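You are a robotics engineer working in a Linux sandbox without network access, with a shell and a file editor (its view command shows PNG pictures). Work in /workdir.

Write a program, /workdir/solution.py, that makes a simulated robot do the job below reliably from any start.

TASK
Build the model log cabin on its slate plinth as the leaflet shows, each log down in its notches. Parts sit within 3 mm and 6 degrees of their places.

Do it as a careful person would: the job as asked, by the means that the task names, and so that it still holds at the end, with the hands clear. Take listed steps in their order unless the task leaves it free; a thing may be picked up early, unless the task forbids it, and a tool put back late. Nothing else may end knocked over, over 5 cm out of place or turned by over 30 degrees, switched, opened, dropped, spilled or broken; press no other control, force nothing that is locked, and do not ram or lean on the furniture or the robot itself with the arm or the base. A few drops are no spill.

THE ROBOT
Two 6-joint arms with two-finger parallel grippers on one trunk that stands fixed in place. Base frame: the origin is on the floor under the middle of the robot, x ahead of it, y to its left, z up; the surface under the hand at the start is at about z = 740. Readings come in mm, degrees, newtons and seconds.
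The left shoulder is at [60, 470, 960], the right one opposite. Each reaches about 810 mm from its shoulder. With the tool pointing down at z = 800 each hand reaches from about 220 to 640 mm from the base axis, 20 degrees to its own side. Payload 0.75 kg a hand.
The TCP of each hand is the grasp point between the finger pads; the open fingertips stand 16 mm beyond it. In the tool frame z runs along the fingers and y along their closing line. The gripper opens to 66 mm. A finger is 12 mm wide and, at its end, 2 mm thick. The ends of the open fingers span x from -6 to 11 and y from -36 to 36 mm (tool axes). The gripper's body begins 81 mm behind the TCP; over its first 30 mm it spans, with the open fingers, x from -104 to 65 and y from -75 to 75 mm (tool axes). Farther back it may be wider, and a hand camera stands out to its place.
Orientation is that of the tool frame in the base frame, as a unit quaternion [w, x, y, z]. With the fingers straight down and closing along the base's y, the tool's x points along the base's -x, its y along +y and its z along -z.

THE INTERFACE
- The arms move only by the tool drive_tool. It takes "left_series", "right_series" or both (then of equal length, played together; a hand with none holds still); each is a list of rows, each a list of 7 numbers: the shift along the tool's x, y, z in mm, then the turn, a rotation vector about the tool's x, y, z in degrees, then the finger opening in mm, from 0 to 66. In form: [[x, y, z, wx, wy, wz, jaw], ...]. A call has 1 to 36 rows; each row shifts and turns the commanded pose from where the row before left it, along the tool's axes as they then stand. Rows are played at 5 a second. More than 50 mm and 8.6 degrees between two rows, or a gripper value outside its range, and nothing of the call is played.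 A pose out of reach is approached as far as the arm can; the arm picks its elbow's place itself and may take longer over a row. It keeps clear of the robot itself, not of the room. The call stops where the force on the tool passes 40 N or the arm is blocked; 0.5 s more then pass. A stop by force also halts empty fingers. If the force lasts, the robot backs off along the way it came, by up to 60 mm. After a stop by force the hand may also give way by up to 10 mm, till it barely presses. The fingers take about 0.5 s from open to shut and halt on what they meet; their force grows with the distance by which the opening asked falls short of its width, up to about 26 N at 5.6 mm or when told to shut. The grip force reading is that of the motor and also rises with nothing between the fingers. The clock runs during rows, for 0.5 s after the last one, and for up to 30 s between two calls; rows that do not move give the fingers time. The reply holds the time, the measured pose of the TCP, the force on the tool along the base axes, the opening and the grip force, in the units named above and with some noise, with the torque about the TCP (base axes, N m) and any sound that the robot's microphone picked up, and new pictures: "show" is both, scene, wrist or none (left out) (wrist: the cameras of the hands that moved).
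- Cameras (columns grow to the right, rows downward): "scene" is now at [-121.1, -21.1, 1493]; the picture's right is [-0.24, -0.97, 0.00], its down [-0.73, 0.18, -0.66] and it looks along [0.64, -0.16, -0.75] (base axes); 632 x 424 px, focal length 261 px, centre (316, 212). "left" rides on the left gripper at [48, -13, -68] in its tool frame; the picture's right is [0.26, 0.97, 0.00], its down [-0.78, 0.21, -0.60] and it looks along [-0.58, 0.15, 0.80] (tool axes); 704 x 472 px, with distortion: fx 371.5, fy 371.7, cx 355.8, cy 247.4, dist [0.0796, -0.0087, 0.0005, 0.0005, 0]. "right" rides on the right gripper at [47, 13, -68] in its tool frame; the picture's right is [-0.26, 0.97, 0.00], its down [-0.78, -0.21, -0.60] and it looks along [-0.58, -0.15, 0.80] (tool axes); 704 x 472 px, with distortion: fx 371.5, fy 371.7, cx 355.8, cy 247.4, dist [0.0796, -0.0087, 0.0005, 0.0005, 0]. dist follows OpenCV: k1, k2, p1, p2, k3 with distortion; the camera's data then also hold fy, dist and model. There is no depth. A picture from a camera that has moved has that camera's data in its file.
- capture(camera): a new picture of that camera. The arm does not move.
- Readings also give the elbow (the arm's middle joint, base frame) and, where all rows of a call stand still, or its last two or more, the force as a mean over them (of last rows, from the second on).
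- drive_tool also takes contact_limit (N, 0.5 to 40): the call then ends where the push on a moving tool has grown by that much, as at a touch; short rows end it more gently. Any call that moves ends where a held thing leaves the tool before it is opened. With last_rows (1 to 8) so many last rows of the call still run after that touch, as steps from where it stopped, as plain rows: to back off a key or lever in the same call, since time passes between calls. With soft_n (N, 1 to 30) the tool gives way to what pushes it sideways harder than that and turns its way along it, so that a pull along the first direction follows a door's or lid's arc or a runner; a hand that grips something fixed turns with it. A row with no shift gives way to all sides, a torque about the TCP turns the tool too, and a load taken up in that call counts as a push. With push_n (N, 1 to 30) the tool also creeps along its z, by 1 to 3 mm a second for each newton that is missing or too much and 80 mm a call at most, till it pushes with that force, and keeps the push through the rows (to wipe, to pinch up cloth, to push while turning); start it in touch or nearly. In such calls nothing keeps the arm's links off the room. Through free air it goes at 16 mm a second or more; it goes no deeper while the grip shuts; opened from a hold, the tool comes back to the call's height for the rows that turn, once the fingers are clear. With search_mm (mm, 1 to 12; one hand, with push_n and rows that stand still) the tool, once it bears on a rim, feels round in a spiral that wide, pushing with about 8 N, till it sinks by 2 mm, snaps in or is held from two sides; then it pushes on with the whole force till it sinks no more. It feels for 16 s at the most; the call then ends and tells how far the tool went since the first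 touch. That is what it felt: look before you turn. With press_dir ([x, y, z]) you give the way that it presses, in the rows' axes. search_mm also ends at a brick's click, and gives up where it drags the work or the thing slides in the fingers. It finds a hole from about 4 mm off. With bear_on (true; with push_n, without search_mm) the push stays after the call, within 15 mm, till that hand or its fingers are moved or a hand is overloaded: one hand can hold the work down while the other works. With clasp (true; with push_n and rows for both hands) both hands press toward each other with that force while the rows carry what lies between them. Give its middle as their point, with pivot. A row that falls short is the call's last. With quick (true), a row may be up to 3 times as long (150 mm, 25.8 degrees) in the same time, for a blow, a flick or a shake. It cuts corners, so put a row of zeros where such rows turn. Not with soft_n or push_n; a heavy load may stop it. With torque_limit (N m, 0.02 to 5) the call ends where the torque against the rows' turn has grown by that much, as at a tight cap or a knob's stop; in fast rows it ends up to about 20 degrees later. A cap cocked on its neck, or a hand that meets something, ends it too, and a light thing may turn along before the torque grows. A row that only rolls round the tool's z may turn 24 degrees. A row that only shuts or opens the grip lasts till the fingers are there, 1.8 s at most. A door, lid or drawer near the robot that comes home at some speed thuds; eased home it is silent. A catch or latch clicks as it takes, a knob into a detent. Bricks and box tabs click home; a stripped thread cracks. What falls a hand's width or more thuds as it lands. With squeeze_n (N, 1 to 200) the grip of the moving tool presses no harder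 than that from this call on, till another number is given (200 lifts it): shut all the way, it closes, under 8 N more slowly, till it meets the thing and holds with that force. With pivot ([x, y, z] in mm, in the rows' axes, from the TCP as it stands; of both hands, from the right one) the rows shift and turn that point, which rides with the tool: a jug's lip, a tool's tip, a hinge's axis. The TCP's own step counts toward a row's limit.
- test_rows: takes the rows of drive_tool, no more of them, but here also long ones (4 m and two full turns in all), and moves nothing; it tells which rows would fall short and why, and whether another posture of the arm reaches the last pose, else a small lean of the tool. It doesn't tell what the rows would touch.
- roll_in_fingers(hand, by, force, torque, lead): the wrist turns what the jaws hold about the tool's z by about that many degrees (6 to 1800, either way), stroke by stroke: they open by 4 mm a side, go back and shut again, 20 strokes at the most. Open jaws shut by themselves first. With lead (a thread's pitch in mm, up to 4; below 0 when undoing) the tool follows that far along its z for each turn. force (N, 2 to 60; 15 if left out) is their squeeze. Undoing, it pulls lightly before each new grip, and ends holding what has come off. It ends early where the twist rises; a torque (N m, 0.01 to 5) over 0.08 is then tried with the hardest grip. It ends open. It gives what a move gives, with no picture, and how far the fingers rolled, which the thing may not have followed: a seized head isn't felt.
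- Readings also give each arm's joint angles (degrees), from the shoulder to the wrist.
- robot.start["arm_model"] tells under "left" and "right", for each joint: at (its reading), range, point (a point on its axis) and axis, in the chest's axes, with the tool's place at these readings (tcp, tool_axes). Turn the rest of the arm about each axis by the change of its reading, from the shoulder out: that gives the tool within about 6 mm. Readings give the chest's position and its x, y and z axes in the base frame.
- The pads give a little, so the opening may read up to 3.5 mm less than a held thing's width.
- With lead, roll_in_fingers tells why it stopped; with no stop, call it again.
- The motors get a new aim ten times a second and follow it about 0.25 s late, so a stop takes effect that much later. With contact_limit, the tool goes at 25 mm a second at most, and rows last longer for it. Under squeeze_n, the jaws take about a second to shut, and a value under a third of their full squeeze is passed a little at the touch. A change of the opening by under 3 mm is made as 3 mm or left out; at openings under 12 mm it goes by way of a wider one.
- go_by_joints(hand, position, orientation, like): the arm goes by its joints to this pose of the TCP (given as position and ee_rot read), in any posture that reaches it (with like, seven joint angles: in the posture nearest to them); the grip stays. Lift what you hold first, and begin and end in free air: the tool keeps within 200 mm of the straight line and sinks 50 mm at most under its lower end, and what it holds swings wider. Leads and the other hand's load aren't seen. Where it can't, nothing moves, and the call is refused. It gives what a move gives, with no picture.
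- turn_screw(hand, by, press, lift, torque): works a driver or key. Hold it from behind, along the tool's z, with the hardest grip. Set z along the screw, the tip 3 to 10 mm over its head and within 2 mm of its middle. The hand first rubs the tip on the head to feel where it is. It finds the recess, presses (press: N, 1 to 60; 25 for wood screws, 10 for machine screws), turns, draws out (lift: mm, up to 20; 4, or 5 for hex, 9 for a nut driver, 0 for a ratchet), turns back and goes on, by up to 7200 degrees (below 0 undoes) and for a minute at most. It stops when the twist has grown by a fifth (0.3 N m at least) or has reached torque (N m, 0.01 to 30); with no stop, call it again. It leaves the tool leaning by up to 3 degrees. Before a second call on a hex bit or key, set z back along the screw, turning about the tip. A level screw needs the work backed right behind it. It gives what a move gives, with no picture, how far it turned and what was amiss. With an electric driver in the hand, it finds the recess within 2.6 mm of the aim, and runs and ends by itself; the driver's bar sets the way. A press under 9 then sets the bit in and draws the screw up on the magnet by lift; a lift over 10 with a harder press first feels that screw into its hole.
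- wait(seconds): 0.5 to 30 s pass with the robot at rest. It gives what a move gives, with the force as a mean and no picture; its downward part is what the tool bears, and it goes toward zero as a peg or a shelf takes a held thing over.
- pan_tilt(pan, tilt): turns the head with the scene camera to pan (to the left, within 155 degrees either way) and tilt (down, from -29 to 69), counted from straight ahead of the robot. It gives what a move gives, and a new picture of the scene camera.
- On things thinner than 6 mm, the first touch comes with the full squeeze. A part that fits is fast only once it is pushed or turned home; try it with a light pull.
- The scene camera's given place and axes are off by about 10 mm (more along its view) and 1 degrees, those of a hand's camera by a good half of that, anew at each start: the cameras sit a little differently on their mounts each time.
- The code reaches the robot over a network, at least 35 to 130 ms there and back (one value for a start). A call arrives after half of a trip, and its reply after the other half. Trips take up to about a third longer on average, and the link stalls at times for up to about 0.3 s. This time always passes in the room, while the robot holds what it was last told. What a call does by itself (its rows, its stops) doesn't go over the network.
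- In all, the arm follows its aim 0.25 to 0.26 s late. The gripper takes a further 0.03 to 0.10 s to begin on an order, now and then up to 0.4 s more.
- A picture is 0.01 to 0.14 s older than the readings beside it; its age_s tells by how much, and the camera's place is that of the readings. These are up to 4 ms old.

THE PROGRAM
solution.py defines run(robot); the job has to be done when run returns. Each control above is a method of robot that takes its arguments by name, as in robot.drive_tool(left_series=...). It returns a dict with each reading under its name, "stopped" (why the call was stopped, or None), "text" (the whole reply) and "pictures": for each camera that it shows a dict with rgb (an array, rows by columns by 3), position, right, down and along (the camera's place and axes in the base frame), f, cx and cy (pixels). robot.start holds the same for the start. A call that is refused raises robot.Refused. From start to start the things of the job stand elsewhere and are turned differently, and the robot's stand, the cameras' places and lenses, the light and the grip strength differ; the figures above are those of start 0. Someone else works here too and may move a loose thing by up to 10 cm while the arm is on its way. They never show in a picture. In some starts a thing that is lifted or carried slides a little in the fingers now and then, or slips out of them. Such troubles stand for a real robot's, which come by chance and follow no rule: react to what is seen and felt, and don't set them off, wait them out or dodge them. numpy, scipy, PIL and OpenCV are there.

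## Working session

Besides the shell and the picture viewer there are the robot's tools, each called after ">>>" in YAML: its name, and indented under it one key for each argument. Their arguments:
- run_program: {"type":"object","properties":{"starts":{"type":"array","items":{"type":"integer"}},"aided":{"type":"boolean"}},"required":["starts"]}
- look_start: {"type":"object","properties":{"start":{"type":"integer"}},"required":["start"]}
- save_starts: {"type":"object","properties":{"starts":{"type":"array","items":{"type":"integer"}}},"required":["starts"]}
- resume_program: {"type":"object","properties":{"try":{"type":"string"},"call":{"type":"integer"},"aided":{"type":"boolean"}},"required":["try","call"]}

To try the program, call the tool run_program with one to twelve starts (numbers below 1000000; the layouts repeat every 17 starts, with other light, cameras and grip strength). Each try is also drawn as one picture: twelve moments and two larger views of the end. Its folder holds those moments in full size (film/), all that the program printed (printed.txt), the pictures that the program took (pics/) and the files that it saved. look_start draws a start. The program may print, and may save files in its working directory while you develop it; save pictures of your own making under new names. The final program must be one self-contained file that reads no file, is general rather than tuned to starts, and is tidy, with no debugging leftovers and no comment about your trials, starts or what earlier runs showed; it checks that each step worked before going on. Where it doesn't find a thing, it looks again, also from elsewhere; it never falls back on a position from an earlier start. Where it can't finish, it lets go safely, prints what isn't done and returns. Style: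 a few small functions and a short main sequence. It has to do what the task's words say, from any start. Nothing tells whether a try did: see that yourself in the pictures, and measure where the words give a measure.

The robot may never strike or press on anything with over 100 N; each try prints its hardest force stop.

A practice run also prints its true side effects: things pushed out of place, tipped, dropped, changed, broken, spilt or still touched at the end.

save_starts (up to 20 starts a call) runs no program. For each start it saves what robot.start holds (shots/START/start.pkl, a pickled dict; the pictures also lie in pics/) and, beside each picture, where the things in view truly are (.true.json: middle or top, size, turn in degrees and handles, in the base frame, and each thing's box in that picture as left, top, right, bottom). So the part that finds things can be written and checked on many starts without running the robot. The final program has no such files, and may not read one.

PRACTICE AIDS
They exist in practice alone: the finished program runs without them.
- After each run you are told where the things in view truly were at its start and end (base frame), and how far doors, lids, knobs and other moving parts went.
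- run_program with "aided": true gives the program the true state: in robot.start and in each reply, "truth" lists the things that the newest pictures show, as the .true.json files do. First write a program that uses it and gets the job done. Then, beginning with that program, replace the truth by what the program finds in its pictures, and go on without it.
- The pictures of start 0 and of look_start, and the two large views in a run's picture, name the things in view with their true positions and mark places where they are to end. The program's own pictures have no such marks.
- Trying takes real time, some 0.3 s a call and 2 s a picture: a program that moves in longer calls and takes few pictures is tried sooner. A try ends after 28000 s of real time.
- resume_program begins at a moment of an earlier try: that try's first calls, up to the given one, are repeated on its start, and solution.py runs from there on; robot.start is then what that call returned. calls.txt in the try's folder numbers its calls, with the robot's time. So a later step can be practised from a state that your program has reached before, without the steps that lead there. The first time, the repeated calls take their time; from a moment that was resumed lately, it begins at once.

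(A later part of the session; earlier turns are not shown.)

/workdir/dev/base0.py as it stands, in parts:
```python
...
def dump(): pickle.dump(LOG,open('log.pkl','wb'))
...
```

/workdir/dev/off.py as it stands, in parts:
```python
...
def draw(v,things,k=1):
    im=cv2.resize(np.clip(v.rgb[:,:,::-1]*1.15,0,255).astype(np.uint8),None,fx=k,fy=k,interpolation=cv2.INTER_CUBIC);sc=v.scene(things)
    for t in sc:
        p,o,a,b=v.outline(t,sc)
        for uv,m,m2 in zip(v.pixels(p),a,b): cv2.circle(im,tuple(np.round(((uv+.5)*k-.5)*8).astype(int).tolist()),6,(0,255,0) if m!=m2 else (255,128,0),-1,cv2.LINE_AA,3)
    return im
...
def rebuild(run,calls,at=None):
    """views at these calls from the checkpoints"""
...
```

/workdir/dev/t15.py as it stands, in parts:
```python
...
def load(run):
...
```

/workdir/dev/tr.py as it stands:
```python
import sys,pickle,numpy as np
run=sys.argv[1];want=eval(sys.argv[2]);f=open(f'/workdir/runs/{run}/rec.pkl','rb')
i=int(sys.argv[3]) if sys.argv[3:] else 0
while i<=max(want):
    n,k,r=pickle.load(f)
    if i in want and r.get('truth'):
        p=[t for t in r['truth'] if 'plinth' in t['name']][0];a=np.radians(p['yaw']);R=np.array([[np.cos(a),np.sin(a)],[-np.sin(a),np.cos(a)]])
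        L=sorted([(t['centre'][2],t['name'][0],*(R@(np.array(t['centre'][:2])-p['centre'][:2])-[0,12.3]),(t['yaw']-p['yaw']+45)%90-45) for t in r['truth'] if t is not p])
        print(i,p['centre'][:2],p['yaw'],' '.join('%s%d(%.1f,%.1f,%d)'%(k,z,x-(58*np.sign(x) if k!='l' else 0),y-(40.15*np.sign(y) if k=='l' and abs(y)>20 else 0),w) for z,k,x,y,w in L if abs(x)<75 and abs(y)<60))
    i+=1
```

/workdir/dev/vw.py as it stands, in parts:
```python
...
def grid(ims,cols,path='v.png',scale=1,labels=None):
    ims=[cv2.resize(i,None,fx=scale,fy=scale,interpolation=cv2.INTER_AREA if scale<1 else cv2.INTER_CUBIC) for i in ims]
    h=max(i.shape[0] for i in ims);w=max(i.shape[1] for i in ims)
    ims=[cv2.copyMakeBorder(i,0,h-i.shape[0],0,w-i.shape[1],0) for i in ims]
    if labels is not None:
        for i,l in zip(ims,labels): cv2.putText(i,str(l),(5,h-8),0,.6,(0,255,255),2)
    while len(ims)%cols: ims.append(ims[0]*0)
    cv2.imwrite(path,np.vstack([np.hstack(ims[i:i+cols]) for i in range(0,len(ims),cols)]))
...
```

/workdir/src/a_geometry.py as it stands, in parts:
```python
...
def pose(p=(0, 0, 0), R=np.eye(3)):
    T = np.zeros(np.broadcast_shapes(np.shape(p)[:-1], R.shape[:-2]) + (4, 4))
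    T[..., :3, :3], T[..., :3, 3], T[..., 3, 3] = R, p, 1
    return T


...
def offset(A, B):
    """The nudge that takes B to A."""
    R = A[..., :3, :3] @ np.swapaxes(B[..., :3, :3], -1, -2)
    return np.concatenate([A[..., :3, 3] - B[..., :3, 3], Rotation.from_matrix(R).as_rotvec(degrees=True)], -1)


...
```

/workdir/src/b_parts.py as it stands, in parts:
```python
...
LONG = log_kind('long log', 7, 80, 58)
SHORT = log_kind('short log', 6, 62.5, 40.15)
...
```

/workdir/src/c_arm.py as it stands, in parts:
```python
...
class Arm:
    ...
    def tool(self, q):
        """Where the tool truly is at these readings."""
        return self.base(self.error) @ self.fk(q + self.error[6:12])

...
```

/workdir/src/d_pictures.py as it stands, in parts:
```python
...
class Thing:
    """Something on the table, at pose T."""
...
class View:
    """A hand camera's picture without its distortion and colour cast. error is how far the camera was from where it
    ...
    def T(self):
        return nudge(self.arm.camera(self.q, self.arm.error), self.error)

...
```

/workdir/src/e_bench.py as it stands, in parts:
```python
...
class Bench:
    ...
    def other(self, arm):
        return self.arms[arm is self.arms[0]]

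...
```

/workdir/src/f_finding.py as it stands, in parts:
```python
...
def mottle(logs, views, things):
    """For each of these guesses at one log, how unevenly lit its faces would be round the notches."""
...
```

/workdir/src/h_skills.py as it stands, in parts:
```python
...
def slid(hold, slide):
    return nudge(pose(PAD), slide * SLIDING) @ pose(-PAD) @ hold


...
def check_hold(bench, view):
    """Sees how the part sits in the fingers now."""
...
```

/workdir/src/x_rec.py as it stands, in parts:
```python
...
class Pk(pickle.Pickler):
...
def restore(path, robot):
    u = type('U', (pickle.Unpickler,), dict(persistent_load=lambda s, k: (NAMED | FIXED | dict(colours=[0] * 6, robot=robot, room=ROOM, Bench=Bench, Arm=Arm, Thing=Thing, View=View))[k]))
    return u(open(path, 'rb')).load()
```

```bash
cd /workdir; export OMP_NUM_THREADS=1 OPENBLAS_NUM_THREADS=1; ls runs; ls runs/017_start0 | head -30; ls runs/017_start0/st | sort -n | head -40 | tr '\n' ' '; grep -v "creep\|explain\|slack\|sink" runs/017_start0/out.txt | head -60 | cut -c1-220
```

```text
002_start1
003_start0
004_start0
005_start0
005_start1
006_start1
007_start0
008_start0
009_start10
009_start11
009_start13
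009_start3
009_start6
009_start8
010_start8
011_start0
012_start0
012_start1
013_start0
014_start0
014_start1
015_start0
015_start1
016_start0
017_start0
bench_1203.pkl
bench_1626.pkl
bench_1819.pkl
bench_866.pkl
calls.txt
film
film.png
out.txt
pics
printed.txt
rec.pkl
solution.py
st
869.pkl 890.pkl 892.pkl 895.pkl 914.pkl 916.pkl 925.pkl 943.pkl 956.pkl 976.pkl 986.pkl 988.pkl 990.pkl 998.pkl 1000.pkl 1002.pkl 1004.pkl 1006.pkl 1008.pkl 1010.pkl 1012.pkl 1014.pkl 1016.pkl 1018.pkl 1020.pkl 1022.pkl 1024.pkl 1026.pkl 1028.pkl 1030.pkl 1032.pkl 1035.pkl 1037.pkl 1039.pkl 1042.pkl 1044.pkl 1046.pkl 1049.pkl 1051.pkl 1054.pkl 0 [-1.17  0.61 -0.98 -0.05 -0.57 -0.1 ]
1 [-1.12  1.09 -0.43  0.05 -0.31  0.08]
2 [-2.14  1.85  0.08  1.21 -1.3   0.11]
3 [-1.36  0.89  4.09 -0.34 -0.36  0.91]
4 [-2.99  1.99  0.06  1.33 -0.14 -0.8 ]
5 [-2.19  2.68  1.43 -0.15  3.73 -1.41]
6 [-2.11  1.43 -1.35  0.13  0.06 -0.18]
7 [-1.92  3.67 -0.5   0.14  0.23 -0.33]
8 [-1.65  2.11 -0.37  0.21  0.8  -1.39]
9 [-1.83  2.41 -0.13 -0.54  0.37 -2.23]
10 [-0.81  0.12 -1.37  0.08  1.7  -0.3 ]
STEP 11 long log call 866 time 0 cpu 1 10:47:24
plan left long log [508.57 174.01 758.65] cost 12.1 grip 84 jaw 36 [-30.87  59.44  60.34  -0.39  61.92  59.27] [ 0. -0. -1.]
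  sides long log [0.79 0.79 0.65 0.78] [-5.12 -4.45 -4.39 -4.49] [ 1.    0.64 -0.03 -0.73] 0
  seen 0.79 [ 0.36 -2.54 -0.   -0.    0.    0.08] call 869
  gap 19.1 19.7
  hold 0.71 0.71 [-0.7   0.23 -2.27 -0.15 -2.48  0.09] vs nominal [-0.76  0.23 -2.84 -0.15 -2.55  0.09] call 890
pass cost 14.9 grip 7 [ -37.5    58.04   94.16 -103.47   79.12  136.61] [ 58.93  42.84 109.66 160.03  48.61  23.78] [307.33  44.86 841.78]
  hold 0.53 0.53 [ 0.16  0.01  0.03  0.07  0.32 -0.05] vs nominal [-0.61  0.24 -2.81 -0.08 -2.24  0.04] call 892
  taker sees 0.55 [-0.35  3.1   0.67  2.78  1.08 -0.75] call 895
  gap 19.1 19.7
  hold 0.74 0.74 [ 0.16  0.04 -0.37  0.17  0.7  -0.23] vs nominal [ 1.27  0.04 -0.51  0.17  1.14 -0.23] call 914
  hold 0.65 0.65 [0.51 0.07 0.23 0.12 0.36 0.14] vs nominal [ 1.78  0.12 -0.28  0.29  1.5  -0.09] call 916
  cabin [0.83 0.   0.57 0.   0.   0.   0.   0.   0.   0.   0.23 0.57] [ 0.14  0.11 -0.57 -0.03  0.06 -0.08  0.02]
  target [-0.12 -0.04  0.62  0.03 -0.06  0.08] part [-2.62 -0.4  31.47 -0.8   0.42 -0.14] rise 32.6
  hold 0.55 0.55 [ 0.01  0.01 -0.01 -0.03  0.32  0.07] vs nominal [ 1.79  0.13 -0.29  0.25  1.83 -0.02] call 925
  cabin [0.83 0.   0.42 0.   0.   0.   0.   0.   0.   0.   0.19 0.31] [ 0.13  0.14 -0.68 -0.03  0.15  0.08  0.01]
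  target [ 0.18 -0.1   0.74  0.03 -0.15 -0.08] part [-0.43 -1.03 11.5  -0.53 -0.1   0.09] rise 12.3
  SUNK 1.2 caught 8 [ 0.58  0.7   0.    0.36 -0.28  0.19]
  hold 0.53 0.53 [-0.14  0.01  0.05 -0.08  1.1  -0.04] vs nominal [ 1.65  0.14 -0.24  0.17  2.93 -0.06] call 943
  cabin [0.84 0.   0.09 0.   0.   0.   0.   0.   0.   0.   0.22 0.  ] [-0.07 -0.01 -0.25 -0.09  0.07  0.05 -0.04]
  target [ 0.21  0.12  0.37  0.09 -0.07 -0.05] part [-0.63 -0.77  1.54 -1.52  0.17 -0.16] rise 3.7
  hold 0.54 0.54 [ 0.06  0.01 -0.28 -0.08 -0.56  0.09] vs nominal [ 1.7   0.16 -0.52  0.09  2.37  0.03] call 956
  cabin [0.74 0.   0.45 0.   0.   0.   0.   0.   0.   0.   0.09 0.36] [-0.21 -0.92  1.16 -0.15 -0.16  0.1  -0.06]
  target [ 0.1   1.12 -1.    0.15  0.16 -0.1 ] part [ 0.46 -0.08 13.43  0.26 -0.01  0.32] rise 13.8
  SUNK 1.4 caught 9 [ 4.48  3.14  0.   -0.04 -0.36 -0.53]
  hold 0.65 0.65 [ 0.41 -0.01 -0.01 -0.01  0.68 -0.03] vs nominal [ 2.11  0.14 -0.53  0.08  3.05 -0.  ] call 976
  cabin [0.82 0.   0.   0.   0.   0.   0.   0.   0.   0.19 0.34 0.  ] [-0.3  -1.78  0.08  0.15  0.33 -0.58 -0.05]
  target [-0.04  1.72 -0.21 -0.15 -0.33  0.58] part [-4.29 -4.13  0.47 -0.34  0.79 -0.11] rise 1.0
INSPECT 10 long log 0.79 0.80 [-2.93 -4.38 -0.49 -0.52  0.19 -1.08] off 5.3 rise -0.1 call 990
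INSPECT 11 long log 0.79 0.80 [-5.35 -5.48 -0.45 -1.11  0.18 -0.56] off 7.7 rise -0.0 call 990
TROUBLE a long log is out of place call 990
INSPECT 8 short log 0.79 0.80 [-4.21 -5.17 -0.83 -0.31  0.22 -0.74] off 6.7 rise -0.5 call 1002
INSPECT 9 short log 0.78 0.80 [-5.06 -3.93 -0.67 -0.39  0.38 -0.83] off 6.4 rise -0.2 call 1002
INSPECT 6 long log 0.70 0.80 [-3.05 -3.81 -0.18 -0.36  0.34 -0.27] off 4.9 rise 0.4 call 1008
INSPECT 7 long log 0.32 0.80 [-4.01 -3.49 -0.15 -0.18  0.2  -0.16] off 5.3 rise 0.2 call 1008
INSPECT 4 short log 0.42 0.75 [-2.99 -3.22 -0.36  0.3   1.15  0.1 ] off 4.4 rise 0.2 call 1014
INSPECT 5 short log 0.46 0.75 [-2.55 -2.21  0.36 -3.91  0.39  0.23] off 3.4 rise 4.7 call 1014
INSPECT 2 long log 0.42 0.77 [-2.2  -2.15  0.46  0.8   1.17  0.09] off 3.1 rise 2.2 call 1020
INSPECT 3 long log 0.00 0.77 [-1.34 -0.73 -0.    0.    0.   -0.49] off 1.5 rise 0.0 call 1020
INSPECT 0 short log 0.64 0.79 [-0.53 -1.16 -1.28  0.32  0.17  0.22] off 1.8 rise -0.9 call 1026
INSPECT 1 short log 0.60 0.79 [-0.96 -1.31 -0.46  0.13 -0.27 -0.13] off 1.7 rise -0.3 call 1026
INSPECT 0 short log 0.69 0.79 [-0.45 -1.14 -1.46  0.29  0.52  0.3 ] off 1.9 rise -1.1 call 1032
INSPECT 1 short log 0.60 0.79 [-0.98 -1.4  -0.53  0.21 -0.54 -0.05] off 1.8 rise -0.2 call 1032
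  route right 1 leeway -14.9 need -15.9
survey plinth 0.75 | short log 0.00 | short log 0.00 | leaflet 0.82 | roof 0.78 | chimney 0.78 | door 0.74 | door holder 0.00 | flagpole 0.74 | pole holder 0.00 | gable 0.69 | gable 0.76 | gable 0.56 | long log 0.74 | sh
survey plinth 0.67 | short log 0.00 | short log 0.00 | leaflet 0.82 | roof 0.78 | chimney 0.78 | door 0.73 | flagpole 0.74 | long log 0.74 | short log 0.60 | long log 0.70 | door holder 0.00 | pole holder 0.00 | gable 0.
survey plinth 0.75 | short log 0.00 | short log 0.00 | leaflet 0.81 | roof 0.77 | chimney 0.79 | door 0.75 | flagpole 0.73 | long log 0.75 | long log 0.73 | gable 0.76 | gable 0.73 | door holder 0.00 | pole holder 0.00 |
survey plinth 0.75 | short log 0.00 | short log 0.00 | leaflet 0.80 | roof 0.77 | chimney 0.79 | door 0.75 | flagpole 0.73 | long log 0.75 | long log 0.73 | short log 0.71 | door holder 0.00 | pole holder 0.00 | gable 0.
survey plinth 0.76 | short log 0.00 | short log 0.00 | leaflet 0.80 | roof 0.76 | chimney 0.79 | door 0.74 | flagpole 0.73 | long log 0.76 | long log 0.73 | short log 0.72 | gable 0.76 | gable 0.73 | door holder 0.00 | p
```

```bash
cd /workdir/dev; export OMP_NUM_THREADS=1 OPENBLAS_NUM_THREADS=1; cat vw.py; cat > t25.py <<'E'
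import sys;sys.path.insert(0,'/workdir/dev')
from off import *
# overlay of the state on pictures: run calls first cols scale
def views(run,calls,first=0):
    out={}
    f=open(f'/workdir/runs/{run}/rec.pkl','rb')
    for i in range(first,max(calls)+1):
        n,k,r=pickle.load(f)
        if i in calls and n=='capture':
            b=restore(f'/workdir/runs/{run}/st/{i}.pkl',None);a=b.arms[k['camera']=='left'];p=r['pictures'][a.name];p['rgb']=cv2.imdecode(p['rgb'],1)
            out[i]=b,View(p,a,b.other(a)),r
    return out
if __name__=='__main__':
    run=sys.argv[1];V=views(run,eval(sys.argv[2]),int(sys.argv[3]))
    grid([draw(v,b.things) for b,v,r in V.values()],int(sys.argv[4]),scale=float(sys.argv[5]),labels=list(V))
E
python t25.py 017_start0 "[914,916,925,943]" 866 2 1.2; python tr.py 017_start0 "[916,925,943]" 866
```

```text
import pickle,cv2,numpy as np,sys
def grid(ims,cols,path='v.png',scale=1,labels=None):
    ims=[cv2.resize(i,None,fx=scale,fy=scale,interpolation=cv2.INTER_AREA if scale<1 else cv2.INTER_CUBIC) for i in ims]
    h=max(i.shape[0] for i in ims);w=max(i.shape[1] for i in ims)
    ims=[cv2.copyMakeBorder(i,0,h-i.shape[0],0,w-i.shape[1],0) for i in ims]
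    if labels is not None:
        for i,l in zip(ims,labels): cv2.putText(i,str(l),(5,h-8),0,.6,(0,255,255),2)
    while len(ims)%cols: ims.append(ims[0]*0)
    cv2.imwrite(path,np.vstack([np.hstack(ims[i:i+cols]) for i in range(0,len(ims),cols)]))
if __name__=='__main__':
    L=pickle.load(open(sys.argv[1],'rb'));idx=eval(sys.argv[2])
    grid([L[i][2]['pictures'][L[i][0]]['rgb'][:,:,::-1].copy() for i in idx],int(sys.argv[3]),scale=float(sys.argv[4]),labels=idx)
916 [436.0, -211.0] -85.0 s767(-0.3,-2.2,1) s767(-0.8,-1.2,0) l777(-1.6,-2.1,0) l777(-1.6,-2.1,0) s787(-2.4,-3.0,0) s787(-1.9,-2.2,0) l797(-3.6,-1.9,0) l797(-1.7,-3.1,0) s807(-2.3,-2.0,-2) s807(-1.8,-1.2,-1) l817(-0.5,-1.2,0) l848(-6.8,-3.7,-1)
925 [436.0, -211.0] -85.0 s767(-0.3,-2.2,1) s767(-0.8,-1.2,0) l777(-1.6,-2.1,0) l777(-1.6,-2.1,0) s787(-2.4,-3.0,0) s787(-1.9,-2.2,0) l797(-3.6,-1.9,0) l797(-1.7,-3.1,0) s807(-2.3,-2.0,-2) s807(-1.8,-1.2,-1) l817(-0.5,-1.2,0) l828(-5.6,-1.8,-1)
943 [436.0, -211.0] -85.0 s767(-0.3,-2.2,0) s767(-0.8,-1.2,0) l777(-1.6,-2.1,0) l777(-1.6,-2.1,0) s787(-3.3,-1.9,0) s787(-2.9,-2.1,0) l797(-3.6,-1.9,0) l797(-2.6,-2.0,0) s807(-3.2,-0.9,-1) s807(-3.8,-1.0,-1) l817(-1.5,-1.1,-1) l818(-5.6,-1.8,-1)
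```

View /workdir/dev/v.png

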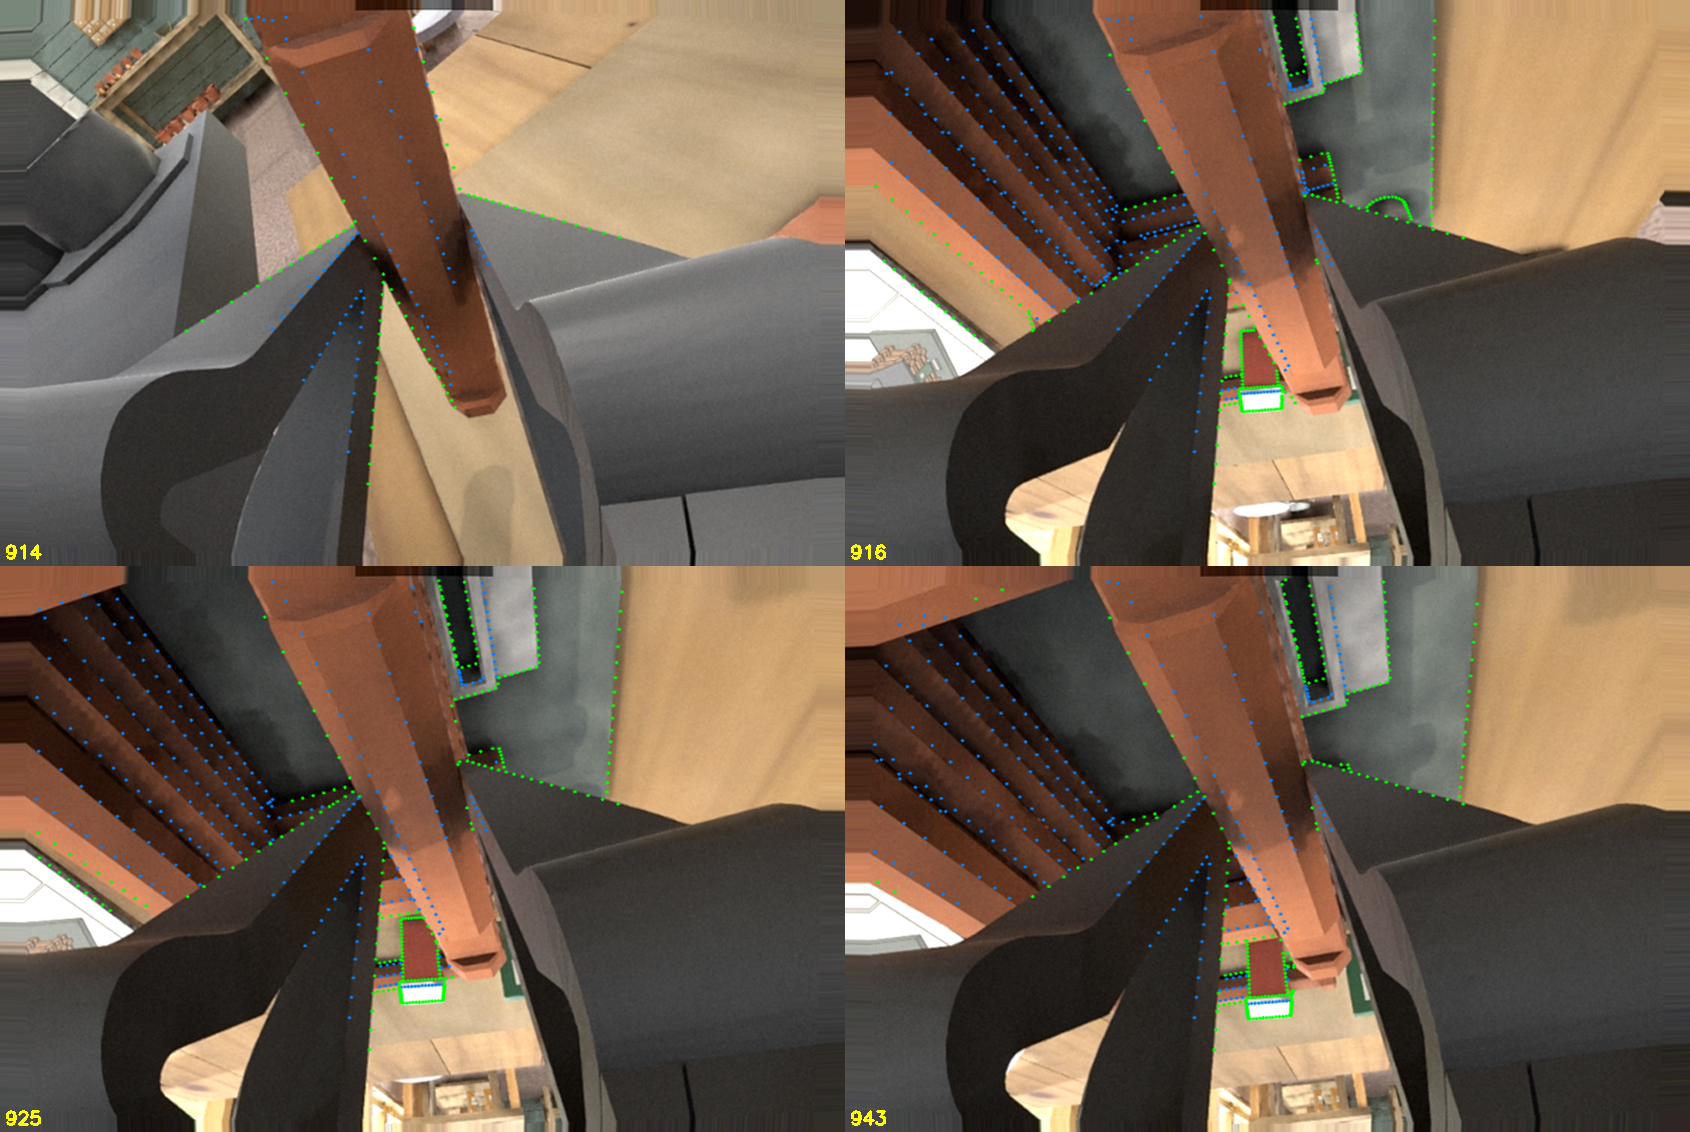

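```bash
cd /workdir/dev; export OMP_NUM_THREADS=1 OPENBLAS_NUM_THREADS=1; grep "STEP\|TROUBLE" ../runs/016_start0/out.txt | cut -c1-150; python -c "import mujoco" 2>&1 | tail -1; grep "  hold" ../runs/017_start0/out.txt | sed 's/.*call //' | tr '\n' ','; echo; grep "  hold" ../runs/016_start0/out.txt | cut -c1-160 | head -70
```

```text
STEP 0 short log call 61 time 115.8 cpu 48
STEP 1 short log call 123 time 207.7 cpu 54
STEP 2 long log call 182 time 275.8 cpu 58
STEP 3 long log call 247 time 351.9 cpu 69
STEP 4 short log call 313 time 422.1 cpu 73
STEP 5 short log call 368 time 482.1 cpu 77
STEP 6 long log call 428 time 547.0 cpu 80
STEP 7 long log call 566 time 651.2 cpu 87
STEP 8 short log call 637 time 725.3 cpu 90
STEP 9 short log call 693 time 790.3 cpu 93
STEP 10 long log call 745 time 851.0 cpu 95
STEP 11 long log call 824 time 949.4 cpu 98
TROUBLE the long log is not where it was call 827
STEP 11 long log call 866 time 1030.6 cpu 112
TROUBLE no clear way for the left arm call 905
890,892,914,916,925,943,956,976,1226,1265,1308,1349,1390,1427,1429,1436,1467,1483,1512,1531,1560,1580,1609,1628,1634,1663,1682,1711,1728,1757,1773,1802,1821,1826,1855,1870,1899,1915,1944,1959,1988,
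  hold 0.73 [-0.65 -0.18  0.83  0.01 -0.53  0.01] vs nominal [-0.5  -0.06 -0.12  0.01 -0.59  0.24] call 80
  hold 0.69 [-0.62  0.06 -0.09 -0.31  0.59 -0.05] vs nominal [-1.12  0.01 -0.2  -0.31  0.    0.19] call 88
  hold 0.65 [ 0.07  0.04 -0.18 -0.14  0.05 -0.01] vs nominal [-1.05  0.05 -0.38 -0.44  0.05  0.18] call 93
  hold 0.61 [ 0.09 -0.01 -0.16 -0.06  0.23 -0.07] vs nominal [-0.96  0.04 -0.54 -0.5   0.28  0.11] call 110
  hold 0.69 [-0.14  0.11  0.64 -0.32 -0.26 -0.03] vs nominal [-0.31 -0.03 -0.39 -0.   -0.44  0.18] call 143
  hold 0.67 [-0.5  -0.01  0.11 -0.    0.44 -0.09] vs nominal [-0.81 -0.04 -0.28 -0.01  0.    0.08] call 148
  hold 0.67 [-0.    0.05 -0.14 -0.17 -0.01 -0.02] vs nominal [-0.81  0.01 -0.42 -0.17 -0.    0.06] call 154
  hold 0.60 [ 0.03 -0.03 -0.18  0.03  0.53  0.01] vs nominal [-0.78 -0.02 -0.59 -0.14  0.52  0.07] call 168
  hold 0.45 [ 0.56 -0.19 -1.36 -0.52  0.04  0.23] vs nominal [ 0.89  0.26 -1.02 -0.13  0.02  0.22] call 204
  hold 0.34 [-0.48 -0.03 -0.33  0.01 -0.96  0.09] vs nominal [ 0.41  0.23 -1.35 -0.12 -0.94  0.31] call 210
  hold 0.42 [-0.39  0.09  0.   -0.16 -0.55 -0.18] vs nominal [ 0.02  0.32 -1.35 -0.28 -1.49  0.13] call 217
  hold 0.39 [ 0.33 -0.    0.03 -0.09 -0.43  0.15] vs nominal [ 0.35  0.32 -1.32 -0.37 -1.93  0.29] call 235
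  hold 0.48 [0.81 1.03 2.63 1.39 1.99 1.25] vs nominal [ 4.56 -3.52  2.87  1.69  2.18  1.9 ] call 273
  hold 0.51 [ 0.8  -0.01 -0.04  0.02  0.47  0.05] vs nominal [ 5.36 -3.52  2.83  1.72  2.64  1.94] call 278
  hold 0.31 [ 1.33  0.03 -0.1  -0.08  0.53  0.1 ] vs nominal [ 6.68 -3.5   2.73  1.65  3.17  2.04] call 283
  hold 0.33 [-1.07  0.18 -0.21 -0.02  0.96  0.21] vs nominal [ 5.62 -3.32  2.52  1.64  4.14  2.24] call 301
  hold 0.77 [-1.1   0.2   1.1  -0.03 -0.51 -0.03] vs nominal [-0.72 -0.12  2.03  0.21 -0.57 -0.04] call 332
  hold 0.59 [-0.18  0.19  1.5  -0.09  1.18  0.02] vs nominal [-0.9   0.07  3.53  0.12  0.6  -0.02] call 339
  hold 0.59 [-0.26 -0.08  0.46 -0.12  0.13  0.07] vs nominal [-1.16 -0.01  3.99  0.    0.73  0.05] call 344
  hold 0.44 [ 0.02 -0.03 -0.12  0.05  0.58 -0.07] vs nominal [-1.14 -0.04  3.87  0.05  1.32 -0.02] call 355
  hold 0.70 [-1.    0.91  1.93 -0.06 -0.86 -0.04] vs nominal [-0.86 -0.21  1.24 -0.22 -0.74  0.01] call 389
  hold 0.63 [-0.4   0.18  0.93  0.04  0.94 -0.03] vs nominal [-1.26 -0.03  2.17 -0.19  0.2  -0.02] call 396
  hold 0.59 [-0.28 -0.01  0.18 -0.03  0.03  0.04] vs nominal [-1.54 -0.05  2.34 -0.21  0.23  0.02] call 401
  hold 0.49 [ 1.11  0.02 -0.31  0.04  4.87 -0.2 ] vs nominal [-0.42 -0.03  2.03 -0.17  5.1  -0.18] call 414
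  hold 0.78 [-0.1   0.59 -0.99 -0.16 -1.13  0.19] vs nominal [ 0.18 -0.21 -0.84 -0.01 -0.89  0.18] call 510
  hold 0.59 [-0.09  0.06  0.52  0.26 -0.41  0.08] vs nominal [ 0.09 -0.15 -0.32  0.25 -1.29  0.26] call 512
  hold 0.43 [ 0.4  -0.3   0.22  0.32 -1.85 -0.19] vs nominal [ 0.67  0.35 -0.64  0.65 -1.75 -0.49] call 533
  hold 0.73 [-0.01 -0.05 -0.48 -0.11  0.71  0.24] vs nominal [ 0.66  0.3  -1.13  0.54 -1.04 -0.25] call 537
  hold 0.74 [-0.02 -0.02  0.02  0.08  0.05  0.03] vs nominal [ 0.65  0.28 -1.1   0.62 -0.99 -0.22] call 542
  hold 0.77 [ 0.25 -0.24 -0.96 -0.22 -1.3   0.3 ] vs nominal [ 0.9   0.04 -2.06  0.41 -2.29  0.09] call 553
  hold 0.06 [ 0.4  -0.03 -0.35  0.07  0.    0.  ] vs nominal [ 2.33 -4.85  0.47  0.38 -0.26  0.38] call 595
  hold 0.14 [ 0.69 -0.06  0.13 -0.02  0.24 -0.17] vs nominal [ 3.02 -4.9   0.6   0.36 -0.02  0.2 ] call 599
  hold 0.14 [ 2.01  0.    0.03 -0.15  2.8  -0.04] vs nominal [ 5.02 -4.9   0.63  0.22  2.78  0.16] call 604
  hold 0.41 [ 4.67  0.45  1.66  0.17 -2.54  0.15] vs nominal [ 9.7  -4.45  2.29  0.38  0.23  0.32] call 624
  hold 0.71 [ 0.3  -0.21  0.13 -0.27 -0.35  0.33] vs nominal [-0.32  0.06 -0.16 -0.12 -0.67  0.06] call 655
  hold 0.63 [-0.65 -0.03  0.19 -0.13  0.26 -0.04] vs nominal [-0.97  0.04  0.03 -0.25 -0.41  0.02] call 660
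  hold 0.59 [ 0.03 -0.01 -0.02  0.    0.1  -0.09] vs nominal [-0.94  0.03  0.01 -0.25 -0.31 -0.07] call 667
  hold 0.42 [ 0.77  0.01 -0.25  0.11  4.29 -0.09] vs nominal [-0.17  0.04 -0.24 -0.14  3.98 -0.15] call 679
  hold 0.75 [-0.54  0.21  0.37 -0.29 -0.2  -0.02] vs nominal [-0.15 -0.14 -0.07  0.01 -0.14  0.1 ] call 710
  hold 0.60 [ 0.19  0.02 -0.18  0.11  0.21 -0.09] vs nominal [ 0.03 -0.12 -0.24  0.13  0.07  0.  ] call 715
  hold 0.59 [ 0.03  0.04 -0.21  0.09  0.05 -0.09] vs nominal [ 0.07 -0.09 -0.45  0.22  0.12 -0.09] call 720
  hold 0.60 [-0.1  -0.01 -0.11  0.39  0.83  0.04] vs nominal [-0.03 -0.1  -0.56  0.61  0.95 -0.05] call 732
  hold 0.75 [ 0.01  0.04 -0.15 -0.05 -1.02 -0.33] vs nominal [-0.32 -0.07 -3.31  0.2  -1.26  0.06] call 769
  hold 0.53 [ 0.   -0.12 -0.1   0.48  0.45 -0.13] vs nominal [-0.32 -0.19 -3.41  0.68 -0.81 -0.08] call 771
  hold 0.67 [-0.51 -0.03  0.02  0.06 -0.84  0.01] vs nominal [-1.26 -0.02 -0.19  0.08 -1.14 -0.33] call 791
  hold 0.66 [-0.06 -0.08 -0.1   0.24 -0.15 -0.03] vs nominal [-1.32 -0.11 -0.29  0.32 -1.29 -0.37] call 796
  hold 0.57 [-0.03 -0.1   0.31  0.17 -0.02  0.  ] vs nominal [-1.35 -0.21  0.02  0.49 -1.31 -0.37] call 801
  hold 0.45 [-0.14 -0.18 -0.61  0.25 -0.95  0.17] vs nominal [-1.5  -0.39 -0.59  0.75 -2.26 -0.2 ] call 812
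  hold 0.74 [-0.32  0.11 -1.03 -0.22 -1.13 -0.18] vs nominal [-0.31  0.72 -1.84 -0.29 -1.28 -0.45] call 885
  hold 0.38 [-0.    0.03  0.04  0.41 -0.38 -0.07] vs nominal [-0.32  0.76 -1.79  0.12 -1.65 -0.53] call 887
```

```bash
cd /workdir/dev; export OMP_NUM_THREADS=1 OPENBLAS_NUM_THREADS=1; cat > t26.py <<'E'
import sys,re;sys.path.insert(0,'/workdir/dev')
from t25 import *
S.P=lambda *a:None
cases=[]
V=views('017_start0',[890,892,914,916,925,943,956,976,1226,1265,1308,1349,1390,1427,1429,1436,1467,1483,1628,1821],866)
for i,(b,v,r) in V.items(): cases.append(('17/%d'%i,b,v,r.get('truth')))
info={}
for l in open('/workdir/runs/016_start0/out.txt'):
    if l.startswith('plan'): kind=LONG if 'long' in l else SHORT
    if l.startswith(('plan','pass')): g=int(re.search(r'grip (\d+)',l)[1])
    if l.startswith('  hold'): info[int(l.split()[-1])]=kind,g,np.array(re.search(r'nominal \[(.*?)\]',l)[1].split(),float)
R=rebuild('016_start0',list(info))
import copy
for i,(b,v) in R.items():
    kind,g,d=info[i];b=copy.copy(b);a=v.arm=copy.copy(v.arm);a.grip=g;a.hold=slid(inv(kind.tools[0,g]),d);a.load=v.load=Thing(kind,v.tool@a.hold)
    b.things=[t for t in b.things if norm(t.middle-a.load.middle)>60 or t in b.built.values() or t.kind is not kind]+[a.load]
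    cases.append(('16/%d'%i,b,v,None))
for c in cases: c[1].robot=None;c[2].arm.robot=None;c[2].rgb=c[2].rgb.astype(np.float16)
Pk(open('holds.pkl','wb')).dump(cases)
E
python t26.py; cat > t27.py <<'E'
import sys,re;sys.path.insert(0,'/workdir/dev')
from off import *
S.P=lambda *a:None
for name,b,v,tr in restore('holds.pkl',None):
    v.rgb=v.rgb.astype(np.float32);part=v.load
    check_hold(b,v);t=time.time()
    xs=np.arange(-8,8.1,.5);m=mottle([Thing(part.kind,part.T@pose(x*X)) for x in [0,*xs]],[v],[t for t in b.things if t is not part])[1:]
    k=m.argmin();far=m[np.abs(xs-xs[k])>1.9].min()
    print(name,part.kind.name[0],v.arm.name[0],v.arm.grip,'x %.1f depth %.2f margin %.2f'%(xs[k],m[k],far-m[k]),offset(inv(v.tool)@part.T@pose(xs[k]*X),inv(part.kind.tools[0,v.arm.grip])),'%.2fs'%(time.time()-t))
E
python t27.py
```

```text
17/890 l l 84 x 0.0 depth -4.41 margin 0.12 [-0.76  0.23 -2.84 -0.14 -2.55  0.09] 0.06s
17/892 l l 84 x -2.5 depth -2.14 margin 0.19 [ 1.89  0.25 -2.71 -0.08 -2.24  0.04] 0.06s
17/914 l r 7 x 2.0 depth -3.97 margin 0.04 [ 3.19  0.04 -1.07  0.17  1.15 -0.23] 0.04s
17/916 l r 7 x 7.5 depth -5.02 margin 0.01 [ 8.97  0.12 -2.41  0.29  1.5  -0.09] 0.04s
17/925 l r 7 x -4.0 depth -4.89 margin 0.00 [-2.04  0.13  0.87  0.25  1.83 -0.02] 0.03s
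17/943 l r 7 x -8.0 depth -5.28 margin 0.01 [-5.96  0.14  2.22  0.17  2.93 -0.06] 0.04s
17/956 l r 7 x -1.5 depth -4.72 margin 0.04 [ 0.28  0.15 -0.07  0.09  2.37  0.03] 0.04s
17/976 l r 7 x -8.0 depth -5.20 margin 0.01 [-5.49  0.14  1.95  0.08  3.05 -0.  ] 0.05s
17/1226 l r 4 x -0.5 depth -4.55 margin 0.05 [-0.92  0.38 -1.04 -0.23  1.09  0.25] 0.04s
17/1265 l r 5 x 1.0 depth -5.03 margin 0.10 [ 1.09  0.27 -0.63 -0.34  0.67  0.46] 0.04s
17/1308 s r 32 x -3.0 depth -3.88 margin 0.14 [ 1.48  0.33  0.89  0.2  -1.99  0.1 ] 0.05s
17/1349 s r 2 x 1.5 depth -4.77 margin 0.32 [-0.23  0.1   1.32 -0.14 -2.   -0.12] 0.05s
17/1390 s r 35 x 8.0 depth -3.72 margin 0.06 [-1.74  0.22 -0.7   0.18 -2.98 -0.12] 0.06s
17/1427 l r 4 x 0.5 depth -4.75 margin 0.09 [-1.71  0.03 -0.27  0.07  0.42 -0.  ] 0.04s
17/1429 l r 4 x 7.5 depth -4.17 margin 0.04 [-8.95  0.16  0.08 -0.16  0.47  0.25] 0.03s
17/1436 l r 4 x 0.0 depth -4.04 margin 0.60 [-1.55  0.1   0.07 -0.31  0.7   0.11] 0.04s
17/1467 l r 4 x -8.0 depth 0.00 margin 0.00 [ 7.62 -0.01 -3.36 -0.65 10.77  0.14] 0.04s
17/1483 l r 4 x -8.0 depth 0.00 margin 0.00 [18.75 -0.52 -7.7  -1.13 -0.85  0.08] 0.03s
17/1628 l r 4 x -8.0 depth 0.00 margin 0.00 [ 7.1  -0.66 -7.78 -0.98 -5.21  0.  ] 0.03s
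17/1821 l r 4 x -8.0 depth -6.05 margin 0.07 [-13.12  -1.01 -12.84  -1.53 -12.57   0.94] 0.04s
16/80 s r 5 x -0.5 depth -5.14 margin 0.20 [-1.14 -0.1   0.07  0.02 -0.81  0.15] 0.05s
16/88 s r 5 x 0.0 depth -4.93 margin 0.60 [-1.09  0.02 -0.29 -0.19 -0.05  0.12] 0.05s
16/93 s r 5 x 0.0 depth -4.79 margin 0.73 [-1.06  0.04 -0.4  -0.16  0.02  0.14] 0.06s
16/110 s r 5 x 0.0 depth -4.92 margin 0.54 [-0.98  0.02 -0.56 -0.16  0.21  0.07] 0.05s
16/143 s r 4 x 0.5 depth -4.49 margin 0.19 [-0.86 -0.03 -0.3  -0.1  -0.66  0.09] 0.05s
16/148 s r 4 x 0.0 depth -4.84 margin 0.38 [-0.81 -0.02 -0.4  -0.03 -0.07  0.06] 0.05s
16/154 s r 4 x 0.0 depth -4.93 margin 0.33 [-0.8   0.02 -0.48 -0.1  -0.02  0.04] 0.05s
16/168 s r 4 x 0.0 depth -4.55 margin 0.62 [-0.75 -0.01 -0.67 -0.03  0.56  0.06] 0.05s
16/204 l r 9 x 8.0 depth -4.49 margin 0.00 [ 7.71  0.08 -5.92 -0.17  2.93  0.31] 0.04s
16/210 l r 9 x 0.5 depth -5.16 margin 0.21 [-1.25 -0.   -3.24  0.16 -1.43 -0.03] 0.04s
16/217 l r 9 x 0.5 depth -4.82 margin 0.18 [-1.72 -0.01 -2.88  0.02 -1.5  -0.11] 0.04s
16/235 l r 9 x 8.0 depth -3.93 margin 0.04 [ 12.91  -0.07 -10.37   0.3   -0.75   0.15] 0.04s
16/273 l r 49 x 1.0 depth -4.16 margin 0.13 [ 4.15 -0.16 -0.04 -0.04  2.57 -0.11] 0.06s
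16/278 l r 49 x 3.5 depth -3.79 margin 0.04 [ 3.75 -0.17 -0.63  0.06  2.58 -0.08] 0.07s
16/283 l r 49 x 8.0 depth -3.98 margin 0.18 [ 3.28  0.02 -2.5  -0.02  1.57  0.11] 0.07s
16/301 l r 49 x -0.5 depth -4.12 margin 0.04 [ 1.56 -0.01 -1.9  -0.16  0.75 -0.17] 0.07s
16/332 s r 5 x 0.0 depth -4.76 margin 0.40 [-1.38 -0.08  1.95 -0.02 -0.22  0.03] 0.05s
16/339 s r 5 x 0.0 depth -5.18 margin 0.40 [-1.18 -0.    4.   -0.03  0.59  0.01] 0.06s
16/344 s r 5 x 0.0 depth -5.13 margin 0.59 [-1.21 -0.05  4.12 -0.02  0.69  0.03] 0.05s
16/355 s r 5 x -3.5 depth -4.89 margin 0.23 [-1.58  0.14  3.08 -0.   -0.63 -0.51] 0.05s
16/389 s r 5 x -0.5 depth -4.73 margin 0.32 [-1.48 -0.06  0.83 -0.23 -0.57 -0.01] 0.05s
16/396 s r 5 x 0.0 depth -4.88 margin 0.40 [-1.49 -0.03  2.17 -0.09  0.28  0.02] 0.06s
16/401 s r 5 x 0.0 depth -4.93 margin 0.48 [-1.5  -0.04  2.24 -0.05  0.27  0.03] 0.06s
16/414 s r 5 x -0.5 depth -4.92 margin 0.40 [-0.79  0.    1.82 -0.02  5.53 -0.07] 0.05s
16/510 l l 5 x -8.0 depth 0.00 margin 0.00 [-7.85 -0.04 -0.5  -0.09 -0.52 -0.02] 0.03s
16/512 l l 43 x -8.0 depth -3.16 margin 0.11 [-8.89 -0.25  4.97 -0.11 11.91  0.26] 0.06s
16/533 l r 43 x 0.0 depth -4.38 margin 0.36 [ 0.81 -0.03 -0.87  0.51 -1.02 -0.26] 0.05s
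16/537 l r 43 x 0.0 depth -4.38 margin 0.27 [ 0.85  0.04 -1.57  0.26 -0.23 -0.09] 0.05s
16/542 l r 43 x 0.0 depth -4.50 margin 0.34 [ 0.91  0.02 -1.68  0.29 -0.41 -0.08] 0.05s
16/553 l r 43 x 0.0 depth -4.51 margin 0.35 [ 1.28  0.01 -3.48  0.11 -2.26  0.06] 0.05s
16/595 l r 9 x -8.0 depth -5.66 margin 0.08 [ 5.23  0.12  7.12 -0.11  0.58  0.13] 0.03s
16/599 l r 9 x -5.5 depth -4.21 margin 0.09 [6.47 0.18 6.08 0.26 9.35 0.67] 0.04s
16/604 l r 9 x -7.5 depth -5.75 margin 0.33 [ 6.25  0.14  6.29  0.17 -0.58  0.54] 0.03s
16/624 l r 9 x -1.0 depth -4.76 margin 0.29 [ 0.36 -0.07 -2.25 -0.25  2.98  0.08] 0.05s
16/655 s r 4 x 0.0 depth -4.76 margin 0.23 [-0.41 -0.    0.07 -0.1  -0.74  0.07] 0.05s
16/660 s r 4 x 0.0 depth -5.13 margin 0.38 [-0.97 -0.01  0.01 -0.01 -0.38 -0.06] 0.05s
16/667 s r 4 x 0.0 depth -5.16 margin 0.48 [-0.88  0.   -0.11  0.03 -0.19 -0.1 ] 0.05s
16/679 s r 4 x -0.5 depth -4.93 margin 0.63 [-0.24  0.14 -0.9  -0.    5.1   0.06] 0.06s
16/710 s r 4 x -0.5 depth -4.83 margin 0.16 [ 0.39 -0.06 -0.29 -0.13 -0.19  0.04] 0.05s
16/715 s r 4 x -3.0 depth -5.18 margin 0.18 [ 0.1  -0.13  0.1  -0.16  0.17  0.02] 0.05s
16/720 s r 4 x 0.0 depth -4.94 margin 0.24 [ 0.13 -0.01 -0.69  0.02  0.24 -0.06] 0.05s
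16/732 s r 4 x 0.0 depth -4.74 margin 0.27 [ 0.11  0.02 -0.86  0.15  1.15  0.01] 0.05s
16/769 l l 5 x -8.0 depth 0.00 margin 0.00 [-8.33  0.04 -3.25 -0.02 -0.98 -0.1 ] 0.03s
16/771 l l 47 x -8.0 depth -3.98 margin 0.07 [ -7.08   0.15 -13.2    0.18 -13.63  -0.48] 0.05s
16/791 l r 47 x -8.0 depth -3.96 margin 0.06 [-9.37 -0.02  0.4  -0.07 -1.04 -0.23] 0.05s
16/796 l r 47 x -8.0 depth -4.03 margin 0.10 [-9.41 -0.06  0.22 -0.02 -1.2  -0.23] 0.07s
16/801 l r 47 x -8.0 depth -4.26 margin 0.15 [-9.4  -0.08  0.38 -0.14 -1.2  -0.13] 0.06s
16/812 l r 47 x 1.5 depth -4.09 margin 0.02 [-0.36 -0.09 -3.02 -0.05 -2.37 -0.06] 0.07s
16/885 l l 45 x 0.0 depth -4.40 margin 0.18 [-0.43  0.15 -3.57 -0.16 -3.07  0.15] 0.06s
16/887 l l 6 x -8.0 depth 0.00 margin 0.00 [11.77  0.25 -1.18  0.1   9.13  0.39] 0.03s
```

```bash
cd /workdir/dev; export OMP_NUM_THREADS=1 OPENBLAS_NUM_THREADS=1; cat > t28.py <<'E'
import sys,re;sys.path.insert(0,'/workdir/dev')
from off import *
want=sys.argv[1].split(',')
C={c[0]:c for c in restore('holds.pkl',None)}
grid([np.clip(C[w][2].rgb[:,:,::-1].astype(np.float32)*1.15,0,255).astype(np.uint8) for w in want],4,scale=.7,labels=want)
E
python t28.py 16/88,16/110,16/204,16/210,16/278,16/537,16/599,16/796,17/890,17/1429,17/1467,17/1628
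```

```text
(no output)
```

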